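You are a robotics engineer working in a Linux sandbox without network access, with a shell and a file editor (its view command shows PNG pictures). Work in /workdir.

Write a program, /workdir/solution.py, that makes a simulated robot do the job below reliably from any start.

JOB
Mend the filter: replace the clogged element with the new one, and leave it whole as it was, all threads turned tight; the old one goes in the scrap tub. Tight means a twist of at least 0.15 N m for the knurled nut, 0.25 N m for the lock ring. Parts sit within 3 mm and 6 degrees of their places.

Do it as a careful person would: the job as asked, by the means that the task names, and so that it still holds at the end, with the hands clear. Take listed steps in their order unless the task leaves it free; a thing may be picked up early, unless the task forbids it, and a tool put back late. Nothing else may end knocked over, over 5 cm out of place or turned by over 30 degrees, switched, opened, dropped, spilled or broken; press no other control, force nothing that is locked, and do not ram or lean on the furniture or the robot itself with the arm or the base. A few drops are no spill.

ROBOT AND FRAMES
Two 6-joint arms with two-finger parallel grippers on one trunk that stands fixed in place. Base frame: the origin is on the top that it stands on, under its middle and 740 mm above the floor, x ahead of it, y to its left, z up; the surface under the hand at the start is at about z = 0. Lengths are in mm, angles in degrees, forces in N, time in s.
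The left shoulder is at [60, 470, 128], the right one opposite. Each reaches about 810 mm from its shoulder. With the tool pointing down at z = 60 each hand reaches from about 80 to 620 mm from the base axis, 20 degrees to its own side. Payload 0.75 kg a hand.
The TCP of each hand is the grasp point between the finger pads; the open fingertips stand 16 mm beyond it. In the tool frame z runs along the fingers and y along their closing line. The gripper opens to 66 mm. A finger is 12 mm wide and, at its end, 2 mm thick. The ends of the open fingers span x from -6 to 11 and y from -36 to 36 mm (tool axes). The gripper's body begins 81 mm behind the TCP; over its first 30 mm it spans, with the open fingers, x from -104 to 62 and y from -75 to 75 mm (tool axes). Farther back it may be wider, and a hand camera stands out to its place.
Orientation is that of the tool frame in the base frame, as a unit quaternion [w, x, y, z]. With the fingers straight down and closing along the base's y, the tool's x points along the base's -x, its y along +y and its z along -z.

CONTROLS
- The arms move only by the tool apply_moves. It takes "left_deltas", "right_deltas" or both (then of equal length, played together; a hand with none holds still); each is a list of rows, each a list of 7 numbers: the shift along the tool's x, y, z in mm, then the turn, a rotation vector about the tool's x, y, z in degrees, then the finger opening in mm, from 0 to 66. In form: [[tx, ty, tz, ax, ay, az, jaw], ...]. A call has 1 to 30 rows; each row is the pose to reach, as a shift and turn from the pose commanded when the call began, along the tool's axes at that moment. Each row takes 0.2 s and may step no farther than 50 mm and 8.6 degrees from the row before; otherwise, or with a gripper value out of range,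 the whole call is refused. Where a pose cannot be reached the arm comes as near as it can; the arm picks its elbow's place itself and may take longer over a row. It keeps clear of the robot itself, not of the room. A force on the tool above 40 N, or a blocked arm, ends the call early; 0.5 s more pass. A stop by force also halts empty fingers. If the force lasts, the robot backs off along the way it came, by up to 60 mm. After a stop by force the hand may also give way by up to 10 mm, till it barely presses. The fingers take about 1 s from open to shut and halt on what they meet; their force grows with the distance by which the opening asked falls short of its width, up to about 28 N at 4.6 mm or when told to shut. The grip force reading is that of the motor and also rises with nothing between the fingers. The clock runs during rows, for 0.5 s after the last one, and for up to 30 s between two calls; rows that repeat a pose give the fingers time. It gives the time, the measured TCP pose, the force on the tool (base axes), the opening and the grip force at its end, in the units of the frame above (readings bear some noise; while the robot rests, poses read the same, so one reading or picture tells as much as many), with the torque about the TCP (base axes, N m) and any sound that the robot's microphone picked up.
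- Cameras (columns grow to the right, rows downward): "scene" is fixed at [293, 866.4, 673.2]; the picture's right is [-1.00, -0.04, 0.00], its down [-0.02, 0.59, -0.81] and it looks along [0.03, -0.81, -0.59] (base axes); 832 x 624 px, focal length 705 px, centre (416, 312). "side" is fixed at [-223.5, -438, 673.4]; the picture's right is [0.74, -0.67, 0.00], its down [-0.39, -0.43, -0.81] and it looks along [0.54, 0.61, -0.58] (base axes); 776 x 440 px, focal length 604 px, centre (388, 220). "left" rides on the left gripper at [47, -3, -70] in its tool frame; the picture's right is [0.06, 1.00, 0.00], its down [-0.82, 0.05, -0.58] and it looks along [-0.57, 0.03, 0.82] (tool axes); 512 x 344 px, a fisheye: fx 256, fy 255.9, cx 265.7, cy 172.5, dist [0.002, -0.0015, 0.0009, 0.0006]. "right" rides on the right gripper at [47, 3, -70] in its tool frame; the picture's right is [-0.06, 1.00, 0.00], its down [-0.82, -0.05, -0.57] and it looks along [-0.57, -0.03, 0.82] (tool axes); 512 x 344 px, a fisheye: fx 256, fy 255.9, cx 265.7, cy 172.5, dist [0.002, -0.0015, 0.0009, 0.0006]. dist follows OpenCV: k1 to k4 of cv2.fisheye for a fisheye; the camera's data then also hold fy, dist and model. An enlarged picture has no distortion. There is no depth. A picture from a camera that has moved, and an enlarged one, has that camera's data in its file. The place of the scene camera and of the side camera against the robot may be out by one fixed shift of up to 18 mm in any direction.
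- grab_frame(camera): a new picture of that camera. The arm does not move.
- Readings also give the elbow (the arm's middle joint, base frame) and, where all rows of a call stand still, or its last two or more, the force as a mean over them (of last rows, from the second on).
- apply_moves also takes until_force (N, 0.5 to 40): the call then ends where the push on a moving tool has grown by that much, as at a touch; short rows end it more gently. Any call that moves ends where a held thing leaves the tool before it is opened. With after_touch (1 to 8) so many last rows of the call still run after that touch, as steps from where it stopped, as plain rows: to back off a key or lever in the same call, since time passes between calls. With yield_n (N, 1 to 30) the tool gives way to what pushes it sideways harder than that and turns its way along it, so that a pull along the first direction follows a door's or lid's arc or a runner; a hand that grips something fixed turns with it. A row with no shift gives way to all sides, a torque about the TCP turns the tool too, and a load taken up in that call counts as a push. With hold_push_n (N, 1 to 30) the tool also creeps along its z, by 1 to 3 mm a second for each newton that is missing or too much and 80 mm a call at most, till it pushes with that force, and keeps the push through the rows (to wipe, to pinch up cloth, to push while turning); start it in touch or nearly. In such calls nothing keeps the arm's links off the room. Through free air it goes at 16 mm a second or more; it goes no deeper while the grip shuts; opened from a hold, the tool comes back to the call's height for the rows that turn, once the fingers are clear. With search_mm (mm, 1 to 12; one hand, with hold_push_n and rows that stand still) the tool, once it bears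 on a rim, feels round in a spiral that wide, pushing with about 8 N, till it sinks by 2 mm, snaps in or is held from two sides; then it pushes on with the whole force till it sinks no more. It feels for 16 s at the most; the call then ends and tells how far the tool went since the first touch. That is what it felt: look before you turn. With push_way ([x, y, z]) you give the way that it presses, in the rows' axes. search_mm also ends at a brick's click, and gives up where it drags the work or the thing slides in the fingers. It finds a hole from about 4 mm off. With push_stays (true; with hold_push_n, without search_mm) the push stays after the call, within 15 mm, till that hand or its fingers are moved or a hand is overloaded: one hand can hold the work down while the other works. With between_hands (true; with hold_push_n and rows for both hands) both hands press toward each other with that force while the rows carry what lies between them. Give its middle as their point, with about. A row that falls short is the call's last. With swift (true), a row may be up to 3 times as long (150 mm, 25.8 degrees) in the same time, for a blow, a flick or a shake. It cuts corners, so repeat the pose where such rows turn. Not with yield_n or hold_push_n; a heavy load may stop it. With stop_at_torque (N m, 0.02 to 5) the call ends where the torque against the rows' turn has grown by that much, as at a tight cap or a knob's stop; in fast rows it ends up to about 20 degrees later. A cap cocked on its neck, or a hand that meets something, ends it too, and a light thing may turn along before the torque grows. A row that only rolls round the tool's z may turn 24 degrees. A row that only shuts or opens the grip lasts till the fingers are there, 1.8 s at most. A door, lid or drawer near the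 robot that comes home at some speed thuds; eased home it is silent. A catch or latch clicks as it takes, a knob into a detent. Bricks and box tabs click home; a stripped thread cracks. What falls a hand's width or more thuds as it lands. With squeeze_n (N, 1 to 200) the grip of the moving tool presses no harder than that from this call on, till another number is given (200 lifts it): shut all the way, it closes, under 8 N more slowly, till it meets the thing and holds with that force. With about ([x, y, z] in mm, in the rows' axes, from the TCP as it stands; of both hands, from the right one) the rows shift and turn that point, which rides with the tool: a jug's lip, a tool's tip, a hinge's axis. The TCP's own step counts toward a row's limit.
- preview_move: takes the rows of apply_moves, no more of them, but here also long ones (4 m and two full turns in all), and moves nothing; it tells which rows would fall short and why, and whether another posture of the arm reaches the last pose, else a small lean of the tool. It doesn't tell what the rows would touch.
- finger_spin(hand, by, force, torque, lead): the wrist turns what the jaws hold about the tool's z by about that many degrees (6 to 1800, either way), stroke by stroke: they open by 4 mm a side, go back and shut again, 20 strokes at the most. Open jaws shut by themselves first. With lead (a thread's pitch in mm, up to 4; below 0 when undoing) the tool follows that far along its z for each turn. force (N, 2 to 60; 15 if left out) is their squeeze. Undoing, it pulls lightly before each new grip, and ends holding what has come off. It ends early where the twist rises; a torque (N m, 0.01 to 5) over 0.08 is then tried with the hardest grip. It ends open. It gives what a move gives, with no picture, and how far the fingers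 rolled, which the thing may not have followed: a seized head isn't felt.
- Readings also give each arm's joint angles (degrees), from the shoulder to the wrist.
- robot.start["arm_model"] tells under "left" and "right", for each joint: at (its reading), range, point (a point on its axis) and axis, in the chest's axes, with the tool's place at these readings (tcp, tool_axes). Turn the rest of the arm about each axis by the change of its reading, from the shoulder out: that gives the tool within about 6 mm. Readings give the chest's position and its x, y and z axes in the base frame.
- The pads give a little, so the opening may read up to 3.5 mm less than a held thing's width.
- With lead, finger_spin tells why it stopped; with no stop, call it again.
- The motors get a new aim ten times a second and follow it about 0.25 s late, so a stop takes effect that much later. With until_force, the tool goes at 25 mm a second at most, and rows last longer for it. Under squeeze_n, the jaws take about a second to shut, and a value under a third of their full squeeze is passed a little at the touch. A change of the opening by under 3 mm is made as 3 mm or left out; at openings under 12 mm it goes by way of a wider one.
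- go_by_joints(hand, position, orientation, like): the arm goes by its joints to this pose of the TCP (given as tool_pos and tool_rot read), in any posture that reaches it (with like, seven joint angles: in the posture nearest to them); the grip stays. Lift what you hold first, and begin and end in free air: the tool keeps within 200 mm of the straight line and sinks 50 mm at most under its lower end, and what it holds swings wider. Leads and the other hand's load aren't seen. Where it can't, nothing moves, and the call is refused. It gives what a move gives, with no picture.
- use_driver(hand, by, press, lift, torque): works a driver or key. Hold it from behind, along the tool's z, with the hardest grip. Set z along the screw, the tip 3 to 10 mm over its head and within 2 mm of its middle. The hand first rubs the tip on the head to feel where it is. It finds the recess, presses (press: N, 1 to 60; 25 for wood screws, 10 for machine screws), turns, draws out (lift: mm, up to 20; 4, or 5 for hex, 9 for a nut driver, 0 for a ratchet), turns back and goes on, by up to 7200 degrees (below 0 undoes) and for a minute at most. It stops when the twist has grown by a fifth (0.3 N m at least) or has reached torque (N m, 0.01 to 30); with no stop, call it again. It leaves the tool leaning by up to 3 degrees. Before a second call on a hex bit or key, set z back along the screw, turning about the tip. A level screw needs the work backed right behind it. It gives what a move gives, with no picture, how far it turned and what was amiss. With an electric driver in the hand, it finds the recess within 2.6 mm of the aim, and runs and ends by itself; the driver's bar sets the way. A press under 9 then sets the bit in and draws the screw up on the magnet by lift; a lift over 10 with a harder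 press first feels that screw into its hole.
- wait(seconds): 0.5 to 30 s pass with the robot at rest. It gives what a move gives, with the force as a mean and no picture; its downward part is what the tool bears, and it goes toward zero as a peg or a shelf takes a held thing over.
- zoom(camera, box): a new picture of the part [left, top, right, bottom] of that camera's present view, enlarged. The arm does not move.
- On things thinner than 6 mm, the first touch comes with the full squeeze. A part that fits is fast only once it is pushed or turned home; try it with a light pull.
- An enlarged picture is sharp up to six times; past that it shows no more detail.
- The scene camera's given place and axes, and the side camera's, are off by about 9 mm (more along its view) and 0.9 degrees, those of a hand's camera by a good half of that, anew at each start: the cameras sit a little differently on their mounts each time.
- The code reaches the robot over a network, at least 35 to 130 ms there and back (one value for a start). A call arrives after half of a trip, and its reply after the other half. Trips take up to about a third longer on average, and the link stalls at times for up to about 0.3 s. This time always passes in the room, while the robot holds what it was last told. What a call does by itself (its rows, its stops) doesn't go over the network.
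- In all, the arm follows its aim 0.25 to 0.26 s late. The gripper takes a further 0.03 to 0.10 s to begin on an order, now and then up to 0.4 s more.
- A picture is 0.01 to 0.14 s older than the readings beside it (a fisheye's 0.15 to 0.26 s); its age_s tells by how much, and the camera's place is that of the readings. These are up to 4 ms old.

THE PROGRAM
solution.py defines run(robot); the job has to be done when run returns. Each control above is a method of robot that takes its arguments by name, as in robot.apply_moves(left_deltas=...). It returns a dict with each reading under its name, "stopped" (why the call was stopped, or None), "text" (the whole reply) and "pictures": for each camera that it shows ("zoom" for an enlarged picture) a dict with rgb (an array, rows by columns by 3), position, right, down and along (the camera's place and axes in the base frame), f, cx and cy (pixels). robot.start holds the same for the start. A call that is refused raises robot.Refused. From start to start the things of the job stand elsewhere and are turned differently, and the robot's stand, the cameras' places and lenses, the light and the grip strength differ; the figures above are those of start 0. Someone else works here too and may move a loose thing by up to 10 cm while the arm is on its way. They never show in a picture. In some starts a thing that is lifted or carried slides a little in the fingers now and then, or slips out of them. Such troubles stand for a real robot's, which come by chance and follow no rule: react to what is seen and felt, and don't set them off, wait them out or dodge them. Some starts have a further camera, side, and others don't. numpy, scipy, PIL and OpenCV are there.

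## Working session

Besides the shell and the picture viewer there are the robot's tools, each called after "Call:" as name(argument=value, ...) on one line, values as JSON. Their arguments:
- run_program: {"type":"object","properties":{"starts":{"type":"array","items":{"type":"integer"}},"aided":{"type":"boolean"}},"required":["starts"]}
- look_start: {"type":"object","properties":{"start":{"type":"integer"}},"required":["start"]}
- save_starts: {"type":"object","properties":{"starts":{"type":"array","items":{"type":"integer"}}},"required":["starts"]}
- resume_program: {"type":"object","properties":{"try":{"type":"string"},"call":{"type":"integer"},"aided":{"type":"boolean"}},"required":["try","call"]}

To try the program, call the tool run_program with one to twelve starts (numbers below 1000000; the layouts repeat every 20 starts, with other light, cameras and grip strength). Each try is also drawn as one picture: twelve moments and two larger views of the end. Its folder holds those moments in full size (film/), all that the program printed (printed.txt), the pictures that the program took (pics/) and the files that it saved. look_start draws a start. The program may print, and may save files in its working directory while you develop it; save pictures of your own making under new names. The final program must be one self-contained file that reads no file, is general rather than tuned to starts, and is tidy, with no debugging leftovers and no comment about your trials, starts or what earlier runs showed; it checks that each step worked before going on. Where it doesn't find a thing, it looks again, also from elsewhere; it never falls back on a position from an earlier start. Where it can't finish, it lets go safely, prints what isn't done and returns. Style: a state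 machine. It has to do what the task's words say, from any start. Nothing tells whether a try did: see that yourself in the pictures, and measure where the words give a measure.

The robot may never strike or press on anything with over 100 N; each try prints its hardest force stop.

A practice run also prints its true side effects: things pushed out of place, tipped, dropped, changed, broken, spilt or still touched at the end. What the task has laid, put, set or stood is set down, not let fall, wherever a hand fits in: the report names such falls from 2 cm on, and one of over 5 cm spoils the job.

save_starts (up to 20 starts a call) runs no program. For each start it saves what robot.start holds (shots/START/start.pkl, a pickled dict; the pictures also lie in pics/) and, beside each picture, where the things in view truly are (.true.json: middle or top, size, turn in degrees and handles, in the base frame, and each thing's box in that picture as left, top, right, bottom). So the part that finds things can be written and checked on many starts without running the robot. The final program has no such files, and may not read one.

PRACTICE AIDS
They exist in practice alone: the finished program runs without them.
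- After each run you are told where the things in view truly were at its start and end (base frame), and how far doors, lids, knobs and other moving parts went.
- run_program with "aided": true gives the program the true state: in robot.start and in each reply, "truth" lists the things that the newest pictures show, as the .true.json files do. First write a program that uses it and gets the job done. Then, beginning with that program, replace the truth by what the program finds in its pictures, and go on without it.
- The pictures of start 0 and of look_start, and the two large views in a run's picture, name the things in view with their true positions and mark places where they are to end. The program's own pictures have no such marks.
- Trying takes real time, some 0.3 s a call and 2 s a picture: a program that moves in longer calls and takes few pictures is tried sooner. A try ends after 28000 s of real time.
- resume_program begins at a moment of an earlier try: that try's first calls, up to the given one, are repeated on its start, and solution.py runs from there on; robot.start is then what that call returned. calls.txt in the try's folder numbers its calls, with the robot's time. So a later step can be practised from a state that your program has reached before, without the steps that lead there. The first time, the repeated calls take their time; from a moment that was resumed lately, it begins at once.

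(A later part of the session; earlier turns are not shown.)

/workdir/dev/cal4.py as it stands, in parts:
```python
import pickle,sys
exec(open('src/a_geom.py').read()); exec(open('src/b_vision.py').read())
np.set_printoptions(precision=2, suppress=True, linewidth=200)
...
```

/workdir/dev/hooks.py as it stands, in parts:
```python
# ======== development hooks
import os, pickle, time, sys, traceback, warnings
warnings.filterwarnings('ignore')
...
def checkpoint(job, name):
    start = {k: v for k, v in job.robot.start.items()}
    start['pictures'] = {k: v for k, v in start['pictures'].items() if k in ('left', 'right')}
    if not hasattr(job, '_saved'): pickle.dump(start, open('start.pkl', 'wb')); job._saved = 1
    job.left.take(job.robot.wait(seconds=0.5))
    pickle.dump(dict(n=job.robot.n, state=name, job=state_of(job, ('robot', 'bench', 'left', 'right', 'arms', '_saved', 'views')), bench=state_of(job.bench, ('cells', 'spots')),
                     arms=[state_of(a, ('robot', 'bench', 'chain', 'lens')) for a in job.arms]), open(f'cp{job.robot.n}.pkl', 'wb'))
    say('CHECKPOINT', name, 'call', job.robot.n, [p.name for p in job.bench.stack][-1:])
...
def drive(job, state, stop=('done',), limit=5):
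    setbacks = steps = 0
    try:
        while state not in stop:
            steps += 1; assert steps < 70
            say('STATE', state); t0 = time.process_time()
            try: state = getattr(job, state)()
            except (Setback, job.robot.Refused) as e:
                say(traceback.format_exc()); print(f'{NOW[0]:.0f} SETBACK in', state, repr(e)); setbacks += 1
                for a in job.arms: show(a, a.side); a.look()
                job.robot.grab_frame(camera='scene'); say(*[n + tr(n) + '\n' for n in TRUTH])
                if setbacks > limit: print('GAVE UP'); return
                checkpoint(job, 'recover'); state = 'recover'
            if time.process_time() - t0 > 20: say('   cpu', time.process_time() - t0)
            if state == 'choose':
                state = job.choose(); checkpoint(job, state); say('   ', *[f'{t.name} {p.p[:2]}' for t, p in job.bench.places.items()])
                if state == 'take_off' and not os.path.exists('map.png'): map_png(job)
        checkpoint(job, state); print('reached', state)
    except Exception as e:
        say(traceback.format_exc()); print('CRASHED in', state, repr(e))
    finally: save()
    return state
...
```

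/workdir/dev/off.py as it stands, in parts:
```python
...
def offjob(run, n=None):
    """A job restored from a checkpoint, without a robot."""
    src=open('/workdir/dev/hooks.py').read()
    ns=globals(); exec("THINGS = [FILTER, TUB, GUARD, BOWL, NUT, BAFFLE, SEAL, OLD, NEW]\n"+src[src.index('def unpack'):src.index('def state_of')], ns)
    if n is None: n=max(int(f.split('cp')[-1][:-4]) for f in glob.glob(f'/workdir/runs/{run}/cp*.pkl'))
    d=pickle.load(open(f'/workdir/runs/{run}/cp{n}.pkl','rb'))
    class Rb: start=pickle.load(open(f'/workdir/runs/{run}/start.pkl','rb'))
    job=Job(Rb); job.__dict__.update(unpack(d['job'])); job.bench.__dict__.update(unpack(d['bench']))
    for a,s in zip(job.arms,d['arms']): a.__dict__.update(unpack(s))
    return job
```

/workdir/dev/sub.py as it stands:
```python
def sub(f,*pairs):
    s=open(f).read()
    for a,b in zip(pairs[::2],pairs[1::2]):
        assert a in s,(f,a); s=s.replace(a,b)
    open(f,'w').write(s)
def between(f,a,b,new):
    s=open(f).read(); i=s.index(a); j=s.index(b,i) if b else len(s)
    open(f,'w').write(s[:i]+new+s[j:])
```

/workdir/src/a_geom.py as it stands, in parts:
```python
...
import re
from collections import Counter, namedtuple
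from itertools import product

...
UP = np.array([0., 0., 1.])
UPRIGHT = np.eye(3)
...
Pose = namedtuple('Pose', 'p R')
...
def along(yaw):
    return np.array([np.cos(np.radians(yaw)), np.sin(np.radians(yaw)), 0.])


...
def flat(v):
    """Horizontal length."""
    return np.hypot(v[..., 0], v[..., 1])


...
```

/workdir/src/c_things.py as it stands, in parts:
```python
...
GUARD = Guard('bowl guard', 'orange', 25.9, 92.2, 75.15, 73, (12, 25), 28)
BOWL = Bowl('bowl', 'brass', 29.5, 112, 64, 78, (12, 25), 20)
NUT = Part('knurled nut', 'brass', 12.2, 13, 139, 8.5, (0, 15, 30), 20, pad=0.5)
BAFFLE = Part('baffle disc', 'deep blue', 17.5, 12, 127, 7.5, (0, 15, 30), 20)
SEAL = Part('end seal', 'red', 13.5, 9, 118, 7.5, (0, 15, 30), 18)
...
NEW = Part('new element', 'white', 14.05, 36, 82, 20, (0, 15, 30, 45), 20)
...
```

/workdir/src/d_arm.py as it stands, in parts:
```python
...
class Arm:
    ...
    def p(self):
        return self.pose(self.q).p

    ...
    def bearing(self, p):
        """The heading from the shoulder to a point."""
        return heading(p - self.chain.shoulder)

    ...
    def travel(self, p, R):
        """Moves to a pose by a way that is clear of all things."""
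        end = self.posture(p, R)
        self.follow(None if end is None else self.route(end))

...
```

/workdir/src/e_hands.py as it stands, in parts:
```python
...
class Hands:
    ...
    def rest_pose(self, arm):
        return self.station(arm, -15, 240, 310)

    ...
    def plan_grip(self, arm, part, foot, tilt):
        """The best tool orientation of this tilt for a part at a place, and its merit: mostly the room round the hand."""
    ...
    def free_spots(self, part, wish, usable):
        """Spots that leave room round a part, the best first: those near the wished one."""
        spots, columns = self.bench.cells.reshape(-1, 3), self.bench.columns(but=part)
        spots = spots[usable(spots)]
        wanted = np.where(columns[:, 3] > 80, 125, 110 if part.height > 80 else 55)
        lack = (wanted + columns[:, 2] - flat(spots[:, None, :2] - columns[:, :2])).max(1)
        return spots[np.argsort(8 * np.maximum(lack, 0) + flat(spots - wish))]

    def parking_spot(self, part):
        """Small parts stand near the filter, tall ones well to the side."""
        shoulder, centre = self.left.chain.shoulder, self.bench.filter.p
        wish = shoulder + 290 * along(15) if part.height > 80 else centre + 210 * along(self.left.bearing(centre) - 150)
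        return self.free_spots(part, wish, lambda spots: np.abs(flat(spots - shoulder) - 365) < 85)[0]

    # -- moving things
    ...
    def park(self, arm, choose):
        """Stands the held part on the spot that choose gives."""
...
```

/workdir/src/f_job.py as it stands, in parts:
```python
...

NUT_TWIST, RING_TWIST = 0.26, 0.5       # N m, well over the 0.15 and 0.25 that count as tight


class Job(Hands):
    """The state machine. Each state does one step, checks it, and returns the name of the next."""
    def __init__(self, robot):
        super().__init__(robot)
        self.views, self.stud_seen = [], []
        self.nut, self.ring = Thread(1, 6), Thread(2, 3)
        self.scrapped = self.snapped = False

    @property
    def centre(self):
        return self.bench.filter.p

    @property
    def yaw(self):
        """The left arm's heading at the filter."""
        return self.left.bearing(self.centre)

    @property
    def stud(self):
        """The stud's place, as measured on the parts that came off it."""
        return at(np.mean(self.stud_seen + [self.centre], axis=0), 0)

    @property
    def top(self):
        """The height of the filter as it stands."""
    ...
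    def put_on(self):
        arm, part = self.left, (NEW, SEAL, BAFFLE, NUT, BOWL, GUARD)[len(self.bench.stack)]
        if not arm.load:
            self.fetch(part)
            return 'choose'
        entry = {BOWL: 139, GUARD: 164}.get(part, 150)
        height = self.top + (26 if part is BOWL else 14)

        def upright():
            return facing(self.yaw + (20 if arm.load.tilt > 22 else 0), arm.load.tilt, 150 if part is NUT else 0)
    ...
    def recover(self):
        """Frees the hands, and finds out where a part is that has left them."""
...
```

View /tmp/m.png

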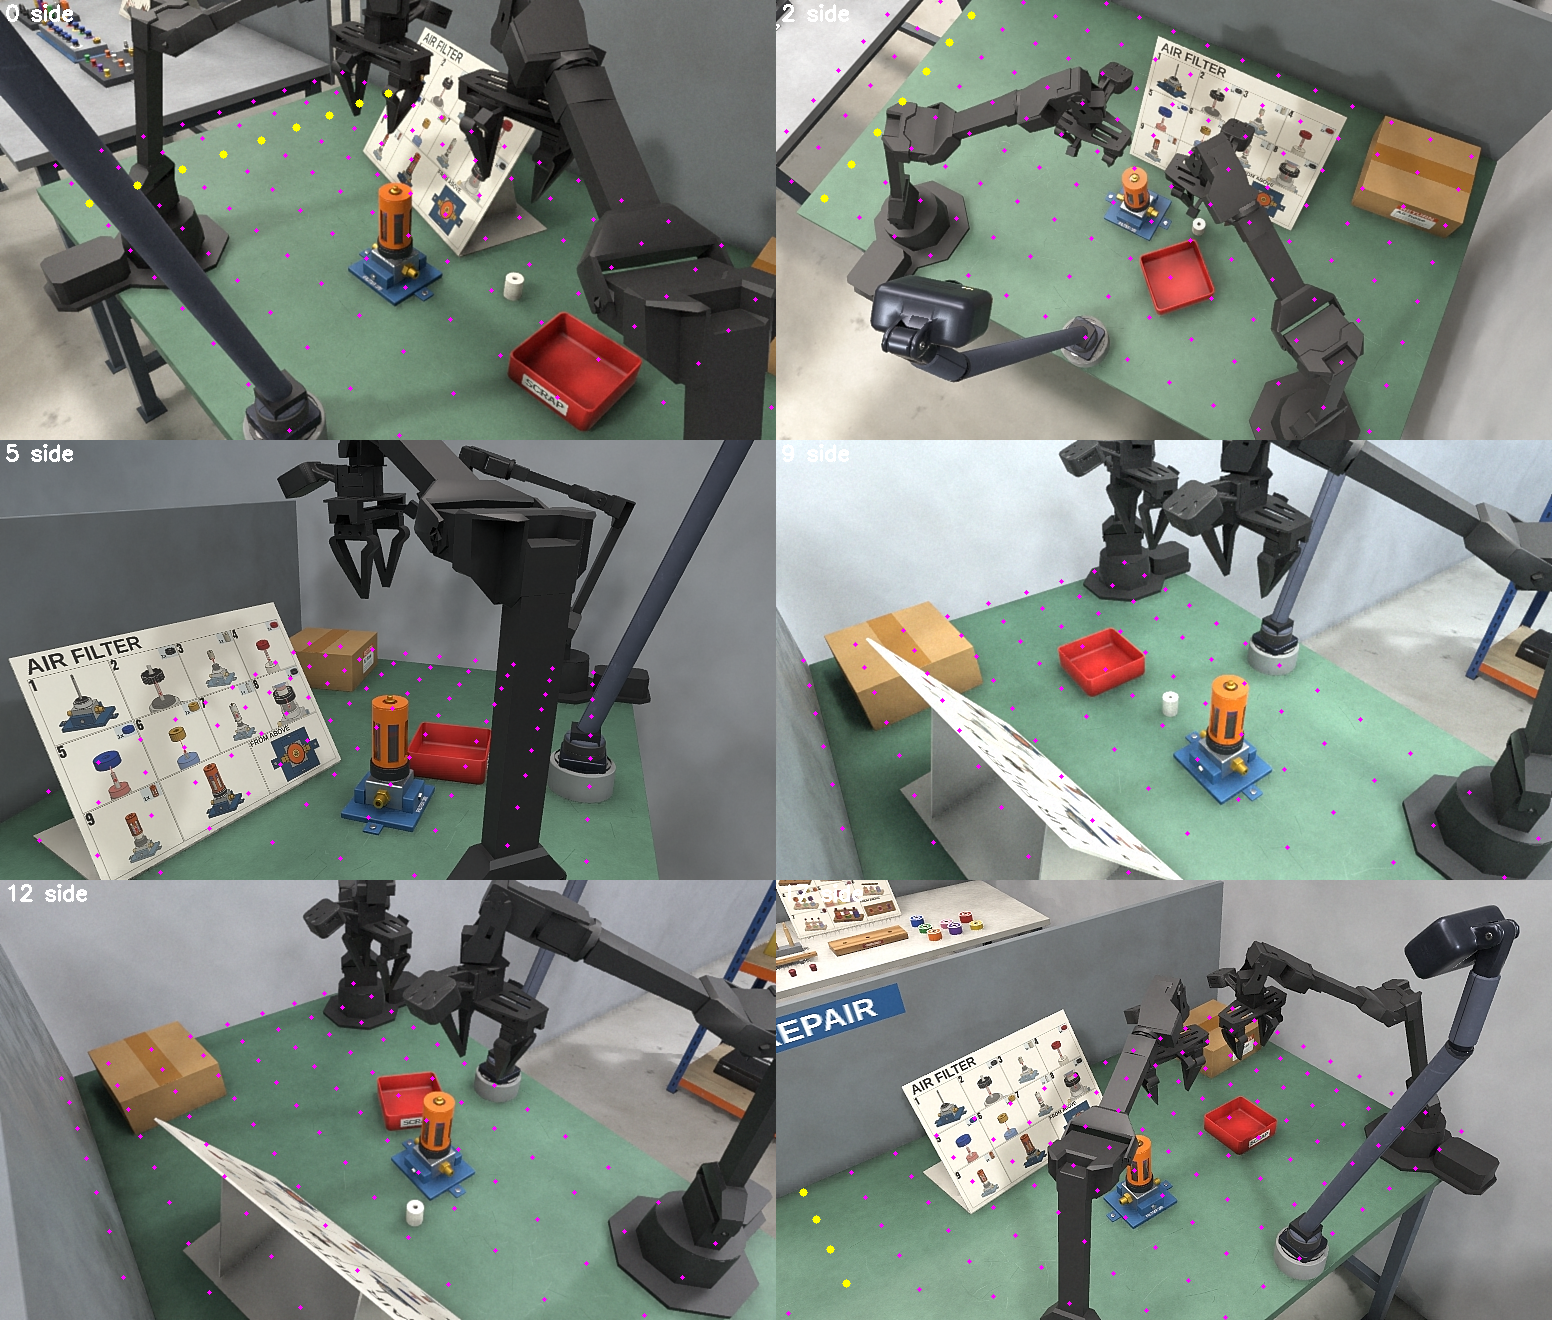

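```bash
cd /workdir; cat > /tmp/ed.py <<'E'
exec(open('dev/sub.py').read())
sub('src/e_hands.py',
"""        wish = shoulder + 290 * along(15) if part.height > 80 else centre + 210 * along(self.left.bearing(centre) - 150)
        return self.free_spots(part, wish, lambda spots: np.abs(flat(spots - shoulder) - 365) < 85)[0]
""",
"""        aside = shoulder + 290 * along(25)
        wish = aside if part.height > 80 else centre + 210 * along(self.left.bearing(centre) - 150)
        return self.free_spots(part, wish, lambda s: (np.abs(flat(s - shoulder) - 365) < 85) & (s[:, 1] < aside[1] + 10))[0]
""")
sub('src/a_geom.py', "from collections import Counter, namedtuple\n", "from collections import namedtuple\nfrom contextlib import suppress\n")
sub('dev/hooks.py', "import os, pickle,", "from collections import Counter\nimport os, pickle,")
sub('src/f_job.py',
"NUT_TWIST, RING_TWIST = 0.26, 0.5       # N m, well over the 0.15 and 0.25 that count as tight\n",
"NUT_TWIST, RING_TWIST = 0.26, 0.5       # N m, well over the 0.15 and 0.25 that count as tight\nBUILD = (NEW, SEAL, BAFFLE, NUT, BOWL, GUARD)\nMOST_STEPS, MOST_SETBACKS = 130, 10\n",
"(NEW, SEAL, BAFFLE, NUT, BOWL, GUARD)[len(self.bench.stack)]", "BUILD[len(self.bench.stack)]",
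"""        self.scrapped = self.snapped = False

""",
"""        self.scrapped = self.snapped = False
        self.troubles = (Setback, robot.Refused, np.linalg.LinAlgError)

    def run(self):
        state, setbacks = 'choose', 0
        for _ in range(MOST_STEPS):
            try:
                state = getattr(self, state)()
            except self.troubles as trouble:
                print(f'Setback in {state}: {trouble}')
                state, setbacks = 'recover', setbacks + 1
            if state == 'done':
                return print('The filter is mended.')
            if setbacks > MOST_SETBACKS:
                break
        self.give_up()

""")
s=open('src/f_job.py').read()
s+='''
    def give_up(self):
        """Stands down what the hands hold, takes them away, and tells what is not done."""
        with suppress(*self.troubles):
            self.recover()
        for arm in self.arms:
            with suppress(*self.troubles):
                if arm.load:
                    self.park(arm, lambda part: self.free_spots(part, arm.foot, lambda s: flat(s - arm.chain.shoulder) > 250)[0])
            with suppress(*self.troubles):
                if self.bench.filter:
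                    arm.travel(*self.rest_pose(arm))
        stack = self.bench.stack
        aims = {'the clogged element into the scrap tub': self.scrapped, **{f'the {part.name} on': part in stack for part in BUILD},
                'the knurled nut tight': self.nut.tight, 'the lock ring tight': self.ring.tight, 'the guard snapped home': self.snapped}
        print('Not done:', ', '.join(aim for aim, reached in aims.items() if not reached) or 'the last check')


def run(robot):
    Job(robot).run()
'''
open('src/f_job.py','w').write(s)
sub('dev/hooks.py', "('robot', 'bench', 'left', 'right', 'arms', '_saved', 'views')", "('robot', 'bench', 'left', 'right', 'arms', '_saved', 'views', 'troubles')",
"                if setbacks > limit: print('GAVE UP'); return\n", "                if setbacks > limit: print('GAVE UP'); job.give_up(); return\n")
E
python3 /tmp/ed.py; cat dev/s2.py; dev/mk.sh s2; grep -n "Counter" src/*.py
cat > /tmp/pk.py <<'E'
exec(open('/workdir/dev/off.py').read())
from collections import Counter
for s in (0,1,2,3,4,5,6,7,8,9,13,15):
    run=f'026_start{s}'
    n=[int(l.split()[4]) for l in open(f'/workdir/runs/{run}/log.txt') if 'CHECKPOINT take_off' in l][0]
    job=offjob(run,n); out=[]
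    for part in (GUARD,BOWL,NUT,BAFFLE,SEAL):
        job.bench.stack.remove(part); p=job.parking_spot(part); job.bench.places[part]=Pose(p,UPRIGHT)
        out.append(f'{p[:2].astype(int)} {job.plan_grip(job.left,part,p,part.tilts[0])[0]:.0f}')
    print(s,out)
E
python3 /tmp/pk.py
```

```text
def run(robot):
    drive(Job(Proxy(robot)), 'gauge_left', limit=3)
Traceback (most recent call last):
  File "/tmp/pk.py", line 6, in <module>
    job=offjob(run,n); out=[]
  File "<string>", line 33, in offjob
  File "<string>", line 18, in __init__
AttributeError: type object 'Rb' has no attribute 'Refused'
```

```bash
cd /workdir; sed -i "s/    class Rb: start=pickle/    class Rb: Refused=OSError; start=pickle/" dev/off.py; python3 /tmp/pk.py
```

```text
0 ['[330 600] 20', '[345 450] 20', '[120 195] 20', '[ 60 165] 20', '[150 135] 20']
1 ['[330 600] 20', '[345 450] 20', '[120 195] 20', '[ 60 165] 20', '[150 135] 20']
2 ['[330 585] 20', '[480 600] 20', '[135 150] 20', '[195 120] 19', '[165 210] 20']
3 ['[330 600] 20', '[345 450] 20', '[120 195] 20', '[ 45 180] 20', '[105 120] 20']
4 ['[330 600] 20', '[345 450] 20', '[135 150] 20', '[195 180] 20', '[165  90] 20']
5 ['[330 600] 20', '[345 450] 20', '[120 195] 20', '[ 45 180] 20', '[105 120] 19']
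6 ['[330 600] 20', '[345 450] 20', '[120 195] 20', '[ 60 165] 20', '[150 135] 20']
7 ['[330 600] 20', '[345 450] 20', '[120 195] 20', '[ 45 180] 20', '[105 120] 19']
8 ['[330 585] 20', '[480 600] 20', '[135 150] 20', '[ 75 180] 20', '[165 210] 20']
9 ['[330 600] 20', '[345 450] 20', '[120 195] 20', '[ 45 180] 20', '[ 90 120] 19']
13 ['[330 600] 20', '[345 450] 20', '[120 195] 20', '[ 45 180] 20', '[-30 195] 20']
15 ['[330 585] 20', '[480 600] 20', '[120 195] 20', '[ 60 165] 20', '[150 135] 20']
```

Call:
run_program(starts=[7,8,9,10,11,12,14,16,17,18,19,20], aided=true)

```text
start 7: the program ran to its end; ended at 1530 s after 892 calls; force stops 0; side effects: none; picture: runs/027_start7/film.png
truly, at the start (base frame, mm): swirl vane middle [270.0, 150.0, 76.0], turned -90.0 degrees; new element middle [136.0, 17.0, 18.0], turned 59.0 degrees; clear filter bowl middle [270.0, 150.0, 120.0], turned -90.0 degrees; knurled nut middle [270.0, 150.0, 145.0], turned -90.0 degrees; lock ring middle [270.0, 150.0, 64.0], turned -90.0 degrees; bowl guard middle [270.0, 150.0, 121.0], turned -90.0 degrees; clogged element middle [270.0, 150.0, 100.0], turned -90.0 degrees; scrap tub top [352.0, 4.0, 4.0], turned -166.0 degrees; scrap tub middle [352.0, 4.0, 23.0], turned -166.0 degrees; leaflet middle [615.0, 255.0, 133.0], turned -81.0 degrees; air hose parcel middle [620.0, -380.0, 45.0], turned -85.0 degrees
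truly, at the end (base frame, mm): swirl vane middle [270.0, 150.0, 76.0], turned -90.0 degrees; new element middle [270.0, 150.0, 100.0], turned 85.0 degrees; end seal middle [270.0, 150.0, 122.0], turned -79.0 degrees; baffle disc middle [270.0, 149.0, 133.0], turned -89.0 degrees; clear filter bowl middle [270.0, 150.0, 120.0], turned -90.0 degrees; knurled nut middle [270.0, 150.0, 145.0], turned 128.0 degrees; lock ring middle [270.0, 150.0, 64.0], turned -15.0 degrees; bowl guard middle [270.0, 150.0, 121.0], turned -90.0 degrees; clogged element middle [351.0, 1.0, 22.0], turned -90.0 degrees; scrap tub top [352.0, 4.0, 4.0], turned -166.0 degrees; leaflet middle [615.0, 255.0, 133.0], turned -81.0 degrees; air hose parcel middle [620.0, -380.0, 45.0], turned -85.0 degrees
reached done

start 8: the program ran to its end; ended at 1654 s after 1014 calls; force stops 0; side effects: none; picture: runs/027_start8/film.png
truly, at the start (base frame, mm): swirl vane middle [320.0, 50.0, 76.0], turned -90.0 degrees; new element middle [267.0, -33.0, 18.0], turned 105.0 degrees; clear filter bowl middle [320.0, 50.0, 120.0], turned -90.0 degrees; knurled nut middle [320.0, 50.0, 145.0], turned -90.0 degrees; lock ring middle [320.0, 50.0, 64.0], turned -90.0 degrees; bowl guard middle [320.0, 50.0, 121.0], turned -90.0 degrees; clogged element middle [320.0, 50.0, 100.0], turned -90.0 degrees; scrap tub top [388.0, -167.0, 4.0], turned -151.0 degrees; scrap tub middle [388.0, -167.0, 23.0], turned -151.0 degrees; leaflet middle [634.0, 45.0, 133.0], turned -94.0 degrees
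truly, at the end (base frame, mm): swirl vane middle [320.0, 50.0, 76.0], turned -90.0 degrees; new element middle [320.0, 49.0, 100.0], turned 165.0 degrees; end seal middle [320.0, 50.0, 122.0], turned -82.0 degrees; baffle disc middle [320.0, 50.0, 133.0], turned -87.0 degrees; clear filter bowl middle [320.0, 50.0, 120.0], turned -93.0 degrees; knurled nut middle [320.0, 50.0, 145.0], turned 98.0 degrees; lock ring middle [320.0, 50.0, 64.0], turned -30.0 degrees; bowl guard middle [320.0, 50.0, 121.0], turned -93.0 degrees; clogged element middle [388.0, -165.0, 22.0], turned -124.0 degrees; scrap tub top [388.0, -167.0, 4.0], turned -151.0 degrees; scrap tub middle [388.0, -167.0, 23.0], turned -151.0 degrees
reached done

start 9: the program ran to its end; ended at 636 s after 344 calls; force stops 3, the hardest at 44 N; side effects: none; picture: runs/027_start9/film.png
truly, at the start (base frame, mm): swirl vane middle [270.0, 150.0, 76.0], turned -90.0 degrees; new element middle [263.0, 0.0, 18.0], turned 100.0 degrees; end seal middle [270.0, 150.0, 122.0], turned -90.0 degrees; baffle disc middle [270.0, 150.0, 133.0], turned -90.0 degrees; clear filter bowl middle [270.0, 150.0, 120.0], turned -90.0 degrees; knurled nut middle [270.0, 150.0, 145.0], turned -90.0 degrees; lock ring middle [270.0, 150.0, 64.0], turned -90.0 degrees; bowl guard middle [270.0, 150.0, 121.0], turned -90.0 degrees; clogged element middle [270.0, 150.0, 100.0], turned -90.0 degrees; scrap tub top [300.0, -180.0, 4.0], turned -90.0 degrees; scrap tub middle [300.0, -180.0, 23.0], turned -90.0 degrees; leaflet middle [574.0, 88.0, 133.0], turned -80.0 degrees
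truly, at the end (base frame, mm): swirl vane middle [270.0, 150.0, 76.0], turned -90.0 degrees; new element middle [263.0, 0.0, 18.0], turned 100.0 degrees; end seal middle [270.0, 150.0, 122.0], turned -90.0 degrees; baffle disc middle [270.0, 150.0, 133.0], turned -90.0 degrees; clear filter bowl middle [270.0, 149.0, 120.0], turned -68.0 degrees; knurled nut middle [270.0, 150.0, 145.0], turned -90.0 degrees; lock ring middle [270.0, 150.0, 71.0], turned -23.0 degrees; bowl guard middle [320.0, 609.0, 46.0], turned -7.0 degrees; clogged element middle [270.0, 150.0, 100.0], turned -90.0 degrees; scrap tub top [300.0, -180.0, 4.0], turned -90.0 degrees; scrap tub middle [300.0, -180.0, 23.0], turned -90.0 degrees; air hose parcel middle [620.0, -380.0, 45.0], turned -85.0 degrees
471 SETBACK in take_off Setback('stopped in row 6 (left hand): the held thing left the tool; the commanded pose is now the measured one')
579 SETBACK in undo_nut Setback('stopped in row 2 (left hand): the force on the tool passed its limit at 42 N (the readings are from after the stop); the commanded pose is now the measured one')
599 SETBACK in undo_nut Setback('stopped in row 2 (left hand): the force on the tool passed its limit at 44 N (the readings are from after the stop); the commanded pose is now the measured one')
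622 SETBACK in undo_nut Setback('stopped in row 2 (left hand): the force on the tool passed its limit at 40 N (the readings are from after the stop); the commanded pose is now the measured one')
GAVE UP
Not done: the clogged element into the scrap tub, the new element on, the bowl on, the bowl guard on, the guard snapped home

start 10: the program ran to its end; ended at 1594 s after 956 calls; force stops 0; side effects: none; picture: runs/027_start10/film.png
truly, at the start (base frame, mm): swirl vane middle [320.0, 150.0, 76.0], turned -90.0 degrees; new element middle [282.0, -29.0, 18.0], turned -33.0 degrees; baffle disc middle [320.0, 150.0, 133.0], turned -90.0 degrees; clear filter bowl middle [320.0, 150.0, 120.0], turned -90.0 degrees; knurled nut middle [320.0, 150.0, 145.0], turned -90.0 degrees; lock ring middle [320.0, 150.0, 64.0], turned -90.0 degrees; bowl guard middle [320.0, 150.0, 121.0], turned -90.0 degrees; clogged element middle [320.0, 150.0, 100.0], turned -90.0 degrees; scrap tub top [350.0, -180.0, 4.0], turned -90.0 degrees; scrap tub middle [350.0, -180.0, 23.0], turned -90.0 degrees; leaflet middle [579.0, 191.0, 133.0], turned -76.0 degrees
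truly, at the end (base frame, mm): swirl vane middle [320.0, 149.0, 76.0], turned -90.0 degrees; new element middle [320.0, 150.0, 100.0], turned -18.0 degrees; end seal middle [321.0, 150.0, 122.0], turned -89.0 degrees; baffle disc middle [320.0, 150.0, 133.0], turned -90.0 degrees; clear filter bowl middle [320.0, 150.0, 120.0], turned -85.0 degrees; knurled nut middle [320.0, 150.0, 145.0], turned 106.0 degrees; lock ring middle [320.0, 150.0, 64.0], turned -4.0 degrees; bowl guard middle [320.0, 150.0, 121.0], turned -88.0 degrees; clogged element middle [352.0, -178.0, 22.0], turned -136.0 degrees; scrap tub top [350.0, -180.0, 4.0], turned -90.0 degrees; scrap tub middle [350.0, -180.0, 23.0], turned -90.0 degrees; leaflet middle [579.0, 191.0, 133.0], turned -76.0 degrees
reached done

start 11: the program ran to its end; ended at 1542 s after 907 calls; force stops 0; side effects: none; picture: runs/027_start11/film.png
truly, at the start (base frame, mm): swirl vane middle [320.0, 150.0, 76.0], turned -90.0 degrees; new element middle [265.0, 27.0, 18.0], turned 149.0 degrees; baffle disc middle [320.0, 150.0, 133.0], turned -90.0 degrees; clear filter bowl middle [320.0, 150.0, 120.0], turned -90.0 degrees; knurled nut middle [320.0, 150.0, 145.0], turned -90.0 degrees; lock ring middle [320.0, 150.0, 64.0], turned -90.0 degrees; bowl guard middle [320.0, 150.0, 121.0], turned -90.0 degrees; clogged element middle [320.0, 150.0, 100.0], turned -90.0 degrees; scrap tub top [350.0, -180.0, 4.0], turned -90.0 degrees; scrap tub middle [350.0, -180.0, 23.0], turned -90.0 degrees; leaflet middle [546.0, 264.0, 133.0], turned -85.0 degrees
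truly, at the end (base frame, mm): swirl vane middle [320.0, 150.0, 76.0], turned -90.0 degrees; new element middle [320.0, 149.0, 100.0], turned 163.0 degrees; end seal middle [320.0, 149.0, 122.0], turned -90.0 degrees; baffle disc middle [320.0, 150.0, 133.0], turned -90.0 degrees; clear filter bowl middle [320.0, 149.0, 120.0], turned -88.0 degrees; knurled nut middle [320.0, 150.0, 145.0], turned 115.0 degrees; lock ring middle [320.0, 150.0, 64.0], turned -20.0 degrees; bowl guard middle [320.0, 150.0, 121.0], turned -88.0 degrees; clogged element middle [350.0, -179.0, 22.0], turned -141.0 degrees; scrap tub top [350.0, -180.0, 4.0], turned -90.0 degrees; leaflet middle [546.0, 264.0, 133.0], turned -85.0 degrees; scrap tub middle [350.0, -180.0, 23.0], turned -90.0 degrees
reached done

start 12: the program ran to its end; ended at 1480 s after 872 calls; force stops 0; side effects: none; picture: runs/027_start12/film.png
truly, at the start (base frame, mm): swirl vane middle [270.0, 100.0, 76.0], turned -90.0 degrees; new element middle [370.0, 173.0, 18.0], turned 83.0 degrees; clear filter bowl middle [270.0, 100.0, 120.0], turned -90.0 degrees; knurled nut middle [270.0, 100.0, 145.0], turned -90.0 degrees; lock ring middle [270.0, 100.0, 64.0], turned -90.0 degrees; bowl guard middle [270.0, 100.0, 121.0], turned -90.0 degrees; clogged element middle [270.0, 100.0, 100.0], turned -90.0 degrees; scrap tub top [201.0, -57.0, 4.0], turned 154.0 degrees; scrap tub middle [201.0, -57.0, 23.0], turned 154.0 degrees; leaflet middle [566.0, 185.0, 133.0], turned -75.0 degrees
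truly, at the end (base frame, mm): swirl vane middle [270.0, 100.0, 76.0], turned -89.0 degrees; new element middle [270.0, 99.0, 100.0], turned 82.0 degrees; end seal middle [270.0, 99.0, 122.0], turned -84.0 degrees; baffle disc middle [270.0, 99.0, 133.0], turned -87.0 degrees; clear filter bowl middle [270.0, 100.0, 120.0], turned -72.0 degrees; knurled nut middle [270.0, 100.0, 145.0], turned 115.0 degrees; lock ring middle [270.0, 100.0, 64.0], turned -24.0 degrees; bowl guard middle [270.0, 100.0, 121.0], turned -91.0 degrees; clogged element middle [201.0, -58.0, 22.0], turned -104.0 degrees; scrap tub top [201.0, -57.0, 4.0], turned 154.0 degrees; leaflet middle [566.0, 185.0, 133.0], turned -75.0 degrees; air hose parcel middle [620.0, -430.0, 45.0], turned -85.0 degrees
reached done

start 14: the program ran to its end; ended at 1534 s after 939 calls; force stops 0; side effects: none; picture: runs/027_start14/film.png
truly, at the start (base frame, mm): swirl vane middle [270.0, 100.0, 76.0], turned -90.0 degrees; new element middle [329.0, -30.0, 18.0], turned 122.0 degrees; baffle disc middle [270.0, 100.0, 133.0], turned -90.0 degrees; clear filter bowl middle [270.0, 100.0, 120.0], turned -90.0 degrees; knurled nut middle [270.0, 100.0, 145.0], turned -90.0 degrees; lock ring middle [270.0, 100.0, 64.0], turned -90.0 degrees; bowl guard middle [270.0, 100.0, 121.0], turned -90.0 degrees; clogged element middle [270.0, 100.0, 100.0], turned -90.0 degrees; scrap tub top [183.0, -118.0, 4.0], turned 142.0 degrees; scrap tub middle [183.0, -118.0, 23.0], turned 142.0 degrees; leaflet middle [597.0, 28.0, 133.0], turned -110.0 degrees
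truly, at the end (base frame, mm): swirl vane middle [271.0, 100.0, 76.0], turned -90.0 degrees; new element middle [270.0, 99.0, 100.0], turned 123.0 degrees; end seal middle [271.0, 99.0, 122.0], turned -84.0 degrees; baffle disc middle [271.0, 100.0, 133.0], turned -85.0 degrees; clear filter bowl middle [270.0, 100.0, 120.0], turned -90.0 degrees; knurled nut middle [270.0, 100.0, 145.0], turned 97.0 degrees; lock ring middle [270.0, 100.0, 64.0], turned -20.0 degrees; bowl guard middle [270.0, 100.0, 121.0], turned -91.0 degrees; clogged element middle [184.0, -119.0, 22.0], turned -103.0 degrees; scrap tub top [183.0, -118.0, 4.0], turned 142.0 degrees; air hose parcel middle [620.0, -430.0, 45.0], turned -85.0 degrees; scrap tub middle [183.0, -118.0, 23.0], turned 142.0 degrees
reached done

start 16: the program ran to its end; ended at 1536 s after 918 calls; force stops 0; side effects: none; picture: runs/027_start16/film.png
truly, at the start (base frame, mm): swirl vane middle [320.0, 150.0, 76.0], turned -90.0 degrees; new element middle [240.0, 38.0, 18.0], turned -169.0 degrees; end seal middle [320.0, 150.0, 122.0], turned -90.0 degrees; baffle disc middle [320.0, 150.0, 133.0], turned -90.0 degrees; clear filter bowl middle [320.0, 150.0, 120.0], turned -90.0 degrees; knurled nut middle [320.0, 150.0, 145.0], turned -90.0 degrees; lock ring middle [320.0, 150.0, 64.0], turned -90.0 degrees; bowl guard middle [320.0, 150.0, 121.0], turned -90.0 degrees; clogged element middle [320.0, 150.0, 100.0], turned -90.0 degrees; scrap tub top [329.0, -103.0, 4.0], turned -135.0 degrees; leaflet middle [609.0, 274.0, 133.0], turned -88.0 degrees; scrap tub middle [329.0, -103.0, 23.0], turned -135.0 degrees
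truly, at the end (base frame, mm): swirl vane middle [321.0, 150.0, 76.0], turned -90.0 degrees; new element middle [320.0, 150.0, 100.0], turned -155.0 degrees; end seal middle [320.0, 150.0, 122.0], turned -86.0 degrees; baffle disc middle [321.0, 150.0, 133.0], turned -90.0 degrees; clear filter bowl middle [320.0, 150.0, 120.0], turned -95.0 degrees; knurled nut middle [320.0, 150.0, 145.0], turned 108.0 degrees; lock ring middle [320.0, 150.0, 64.0], turned -111.0 degrees; bowl guard middle [320.0, 150.0, 121.0], turned -86.0 degrees; clogged element middle [327.0, -102.0, 22.0], turned -134.0 degrees; scrap tub top [329.0, -103.0, 4.0], turned -135.0 degrees; leaflet middle [609.0, 274.0, 133.0], turned -88.0 degrees; scrap tub middle [329.0, -103.0, 23.0], turned -135.0 degrees
reached done

start 17: the program ran to its end; ended at 1570 s after 914 calls; force stops 0; side effects: none; picture: runs/027_start17/film.png
truly, at the start (base frame, mm): swirl vane middle [320.0, 150.0, 76.0], turned -90.0 degrees; new element middle [431.0, 98.0, 18.0], turned 100.0 degrees; end seal middle [320.0, 150.0, 122.0], turned -90.0 degrees; baffle disc middle [320.0, 150.0, 133.0], turned -90.0 degrees; clear filter bowl middle [320.0, 150.0, 120.0], turned -90.0 degrees; knurled nut middle [320.0, 150.0, 145.0], turned -90.0 degrees; lock ring middle [320.0, 150.0, 64.0], turned -90.0 degrees; bowl guard middle [320.0, 150.0, 121.0], turned -90.0 degrees; clogged element middle [320.0, 150.0, 100.0], turned -90.0 degrees; scrap tub top [350.0, -180.0, 4.0], turned -90.0 degrees; scrap tub middle [350.0, -180.0, 23.0], turned -90.0 degrees
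truly, at the end (base frame, mm): swirl vane middle [320.0, 150.0, 76.0], turned -90.0 degrees; new element middle [321.0, 150.0, 100.0], turned 95.0 degrees; end seal middle [320.0, 150.0, 122.0], turned -89.0 degrees; baffle disc middle [321.0, 150.0, 133.0], turned -90.0 degrees; clear filter bowl middle [320.0, 150.0, 120.0], turned -88.0 degrees; knurled nut middle [320.0, 150.0, 145.0], turned 109.0 degrees; lock ring middle [320.0, 150.0, 64.0], turned -69.0 degrees; bowl guard middle [320.0, 150.0, 121.0], turned -87.0 degrees; clogged element middle [350.0, -178.0, 22.0], turned -142.0 degrees; scrap tub top [350.0, -180.0, 4.0], turned -90.0 degrees; scrap tub middle [350.0, -180.0, 23.0], turned -90.0 degrees; leaflet middle [643.0, 261.0, 133.0], turned -81.0 degrees
reached done

start 18: the program ran to its end; ended at 1495 s after 890 calls; force stops 0; side effects: none; picture: runs/027_start18/film.png
truly, at the start (base frame, mm): swirl vane middle [270.0, 100.0, 76.0], turned -90.0 degrees; new element middle [130.0, 49.0, 18.0], turned -108.0 degrees; baffle disc middle [270.0, 100.0, 133.0], turned -90.0 degrees; clear filter bowl middle [270.0, 100.0, 120.0], turned -90.0 degrees; knurled nut middle [270.0, 100.0, 145.0], turned -90.0 degrees; lock ring middle [270.0, 100.0, 64.0], turned -90.0 degrees; bowl guard middle [270.0, 100.0, 121.0], turned -90.0 degrees; clogged element middle [270.0, 100.0, 100.0], turned -90.0 degrees; scrap tub top [317.0, -119.0, 4.0], turned 74.0 degrees; scrap tub middle [317.0, -119.0, 23.0], turned 74.0 degrees; leaflet middle [613.0, 43.0, 133.0], turned -86.0 degrees
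truly, at the end (base frame, mm): swirl vane middle [270.0, 100.0, 76.0], turned -90.0 degrees; new element middle [271.0, 100.0, 100.0], turned -87.0 degrees; end seal middle [271.0, 100.0, 122.0], turned -84.0 degrees; baffle disc middle [270.0, 100.0, 133.0], turned -87.0 degrees; clear filter bowl middle [270.0, 100.0, 120.0], turned -89.0 degrees; knurled nut middle [270.0, 100.0, 145.0], turned 110.0 degrees; lock ring middle [270.0, 100.0, 64.0], turned -21.0 degrees; bowl guard middle [270.0, 100.0, 121.0], turned -91.0 degrees; clogged element middle [316.0, -120.0, 22.0], turned -177.0 degrees; scrap tub top [317.0, -119.0, 4.0], turned 74.0 degrees; scrap tub middle [317.0, -119.0, 23.0], turned 74.0 degrees; air hose parcel middle [620.0, -430.0, 45.0], turned -85.0 degrees
reached done

start 19: the program ran to its end; ended at 1572 s after 904 calls; force stops 0; side effects: none; picture: runs/027_start19/film.png
truly, at the start (base frame, mm): swirl vane middle [320.0, 50.0, 76.0], turned -90.0 degrees; new element middle [424.0, -18.0, 18.0], turned -178.0 degrees; end seal middle [320.0, 50.0, 122.0], turned -90.0 degrees; baffle disc middle [320.0, 50.0, 133.0], turned -90.0 degrees; clear filter bowl middle [320.0, 50.0, 120.0], turned -90.0 degrees; knurled nut middle [320.0, 50.0, 145.0], turned -90.0 degrees; lock ring middle [320.0, 50.0, 64.0], turned -90.0 degrees; bowl guard middle [320.0, 50.0, 121.0], turned -90.0 degrees; clogged element middle [320.0, 50.0, 100.0], turned -90.0 degrees; scrap tub top [216.0, -83.0, 4.0], turned -179.0 degrees; scrap tub middle [216.0, -83.0, 23.0], turned -179.0 degrees; leaflet middle [624.0, 33.0, 133.0], turned -98.0 degrees
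truly, at the end (base frame, mm): swirl vane middle [320.0, 50.0, 76.0], turned -90.0 degrees; new element middle [320.0, 51.0, 100.0], turned -127.0 degrees; end seal middle [320.0, 50.0, 122.0], turned -81.0 degrees; baffle disc middle [320.0, 50.0, 133.0], turned -89.0 degrees; clear filter bowl middle [320.0, 50.0, 120.0], turned -91.0 degrees; knurled nut middle [320.0, 50.0, 145.0], turned 36.0 degrees; lock ring middle [320.0, 50.0, 64.0], turned -19.0 degrees; bowl guard middle [320.0, 50.0, 121.0], turned -92.0 degrees; clogged element middle [217.0, -86.0, 22.0], turned -121.0 degrees; scrap tub top [216.0, -83.0, 4.0], turned -179.0 degrees; scrap tub middle [216.0, -83.0, 23.0], turned -179.0 degrees
reached done

start 20: the program ran to its end; ended at 1542 s after 917 calls; force stops 0; side effects: none; picture: runs/027_start20/film.png
truly, at the start (base frame, mm): swirl vane middle [320.0, 150.0, 76.0], turned -90.0 degrees; new element middle [428.0, -16.0, 18.0], turned 24.0 degrees; end seal middle [320.0, 150.0, 122.0], turned -90.0 degrees; baffle disc middle [320.0, 150.0, 133.0], turned -90.0 degrees; clear filter bowl middle [320.0, 150.0, 120.0], turned -90.0 degrees; knurled nut middle [320.0, 150.0, 145.0], turned -90.0 degrees; lock ring middle [320.0, 150.0, 64.0], turned -90.0 degrees; bowl guard middle [320.0, 150.0, 121.0], turned -90.0 degrees; clogged element middle [320.0, 150.0, 100.0], turned -90.0 degrees; scrap tub top [350.0, -180.0, 4.0], turned -90.0 degrees; scrap tub middle [350.0, -180.0, 23.0], turned -90.0 degrees; leaflet middle [584.0, 282.0, 133.0], turned -106.0 degrees
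truly, at the end (base frame, mm): swirl vane middle [320.0, 150.0, 76.0], turned -90.0 degrees; new element middle [320.0, 150.0, 100.0], turned 26.0 degrees; end seal middle [320.0, 150.0, 122.0], turned -89.0 degrees; baffle disc middle [320.0, 149.0, 133.0], turned -90.0 degrees; clear filter bowl middle [320.0, 150.0, 120.0], turned -87.0 degrees; knurled nut middle [320.0, 150.0, 145.0], turned 116.0 degrees; lock ring middle [320.0, 150.0, 64.0], turned -18.0 degrees; bowl guard middle [320.0, 150.0, 121.0], turned -89.0 degrees; clogged element middle [351.0, -178.0, 22.0], turned -135.0 degrees; scrap tub top [350.0, -180.0, 4.0], turned -90.0 degrees; scrap tub middle [350.0, -180.0, 23.0], turned -90.0 degrees; leaflet middle [584.0, 282.0, 133.0], turned -106.0 degrees
reached done
```

```bash
cd /workdir; sed -n '/STATE undo_ring/,$p' runs/027_start9/log.txt | grep -v "^  File\|^    [a-z]\|Traceback\|^$" | cut -c1-230 | head -60
```

```text
  235 STATE undo_ring
  436   gives_way True
  448 CHECKPOINT take_off call 224 ['bowl']
  448     scrap tub [ 310.95 -185.64] new element [257.92 -13.35] bowl guard [334.69 600.53]
  448 STATE take_off
  467   gripped      p=[268.47 136.02 153.65] dp=[-0.17 -0.06  0.52] dR=[ 0.16 -0.02  0.17] q6=-1.6 F=[ 0.4 -0.6  0.6] M=[ 0.03  0.06 -0.02] gap=42.6 foot=[268.18 136.81  64.  ]
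  469     carry [268.18 136.81  79.  ] miss [0.92 0.43 0.23] F [ 0.9 -0.4 -0.1]
  471    NOTE 236 stopped in row 6 (left hand): the held thing left the tool; the commanded pose is now the measured one
                 ~~~~~~~~~~~~~~~~~~~^^
    ~~~~~~~~~~~~~~~^^
    ~~~~~~~~~^^^^^^^^^^^^^^^^^^^^^^^^^^^^^^^
    ~~~~~~~~~^^^^^^^^^^^^^^^^^^^^^^^^^^^^^^^^^^^^^^^^^^^^^^^^
    ~~~~~~~~~~~^^^^^^^^^^^^^^^^^^^^^^^^^^^^^^^^^^^^^^^^^^^^^^^^^^^^^^^^^^^^^^^^^^^^
    ~~~~~~~~~^^^^^^^^^^^^^^^^^^^^^^^^^^^^^^^^^^^^^^
<run_path>.Setback: stopped in row 6 (left hand): the held thing left the tool; the commanded pose is now the measured one
  471   left         p=[268.18 136.21 204.22] dp=[0. 0. 0.] dR=[0. 0. 0.] q6=-1.8 F=[ 0.7 -1.  -2.5] M=[-0.04 -0.04 -0.02] gap=25.3 foot=[268.3  136.89 114.57]
  472   right        p=[ 291.91 -407.43  309.75] dp=[-1.4   0.1   1.42] dR=[ 0.08 -0.16  0.15] q6=-3.2 F=[ 0.6  0.  -0.7] M=[-0.02 -0.03 -0.08] gap=66.0 
  473 swirl vane[truth [270.0, 150.0] z70.0 yaw -90.0 tilt 0 age 0]
 new element[truth [263.0, 0.0] z0.0 yaw 100.0 tilt 0 age 0]
 end seal[truth [270.0, 150.0] z118.0 yaw -90.0 tilt 0 age 0]
 baffle disc[truth [270.0, 150.0] z127.0 yaw -90.0 tilt 0 age 0]
 clear filter bowl[truth [270.0, 150.0] z64.0 yaw -68.0 tilt 0 age 0]
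 knurled nut[truth [270.0, 150.0] z139.0 yaw -90.0 tilt 0 age 0]
 lock ring[truth [270.0, 150.0] z61.0 yaw -23.0 tilt 0 age 0]
 bowl guard[truth [320.0, 609.0] z0.0 yaw -7.0 tilt 0 age 0]
 clogged element[truth [270.0, 150.0] z82.0 yaw -90.0 tilt 0 age 0]
 scrap tub[truth [300.0, -180.0] z0.0 yaw -90.0 tilt 0 age 0]
 leaflet[truth [574.0, 88.0] z0.0 yaw -80.0 tilt 0 age 0]
 air hose parcel[truth [620.0, -380.0] z0.0 yaw -85.0 tilt 0 age 0]
  474 CHECKPOINT recover call 242 ['bowl']
  474 STATE recover
  487   on filter bowl False v37 [truth [270.0, 150.0] z64.0 yaw -68.0 tilt 0 age 0]
  487   SEEK bowl
  566   locate bowl v46 p=[303.03 193.62   0.16] n=89 share=0.55 miss=0.76 x=[-0.97  1.62  0.16 -0.   -0.   -0.  ] [truth [270.0, 150.0] z64.0 yaw -68.0 tilt 0 age 0]
  568 CHECKPOINT undo_nut call 284 ['knurled nut']
  568     scrap tub [ 310.95 -185.64] new element [257.92 -13.35] bowl guard [334.69 600.53] bowl [303.03 193.62]
  568 STATE undo_nut
  579    NOTE 291 stopped in row 2 (left hand): the force on the tool passed its limit at 42 N (the readings are from after the stop); the commanded pose is now the measured one
                 ~~~~~~~~~~~~~~~~~~~^^
    ~~~~~~~~~~~~~~^^^^^^^^^^^^^^^^^^^^^^^^^^^^^^^^^^^^^^^^^^^^^^^
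    ~~~~~~~~~~^^^^^^
    ~~~~~~~~~^^^^^^^^^^^^^^^^^^^^^^^^^^^^^^^^^^^^^^^^^^^^^^^^^^^^^^^^^^^^^^^^^^^^^^^
<run_path>.Setback: stopped in row 2 (left hand): the force on the tool passed its limit at 42 N (the readings are from after the stop); the commanded pose is now the measured one
  579   left         p=[268.64 136.3  178.65] dp=[0. 0. 0.] dR=[0. 0. 0.] q6=-151.6 F=[-1.5  1.3  1.5] M=[ 0.01 -0.08  0.03] gap=38.0 
  580   right        p=[ 292.59 -408.27  308.39] dp=[-0.72 -0.74  0.06] dR=[0.01 0.19 0.16] q6=-3.5 F=[ 0.4 -0.5  0.8] M=[0.04 0.04 0.05] gap=66.0 
  581 swirl vane[truth [270.0, 150.0] z70.0 yaw -90.0 tilt 0 age 0]
 new element[truth [263.0, 0.0] z0.0 yaw 100.0 tilt 0 age 0]
 end seal[truth [270.0, 150.0] z118.0 yaw -90.0 tilt 0 age 0]
 baffle disc[truth [270.0, 150.0] z127.0 yaw -90.0 tilt 0 age 0]
 clear filter bowl[truth [270.0, 150.0] z64.0 yaw -68.0 tilt 0 age 0]
 knurled nut[truth [270.0, 150.0] z139.0 yaw -90.0 tilt 0 age 0]
 lock ring[truth [270.0, 150.0] z61.0 yaw -23.0 tilt 0 age 0]
 bowl guard[truth [320.0, 609.0] z0.0 yaw -7.0 tilt 0 age 0]
 clogged element[truth [270.0, 150.0] z82.0 yaw -90.0 tilt 0 age 0]
 scrap tub[truth [300.0, -180.0] z0.0 yaw -90.0 tilt 0 age 0]
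 leaflet[truth [574.0, 88.0] z0.0 yaw -80.0 tilt 0 age 0]
 air hose parcel[truth [620.0, -380.0] z0.0 yaw -85.0 tilt 0 age 0]
  583 CHECKPOINT recover call 297 ['knurled nut']
  583 STATE recover
  589 CHECKPOINT undo_nut call 303 ['knurled nut']
```

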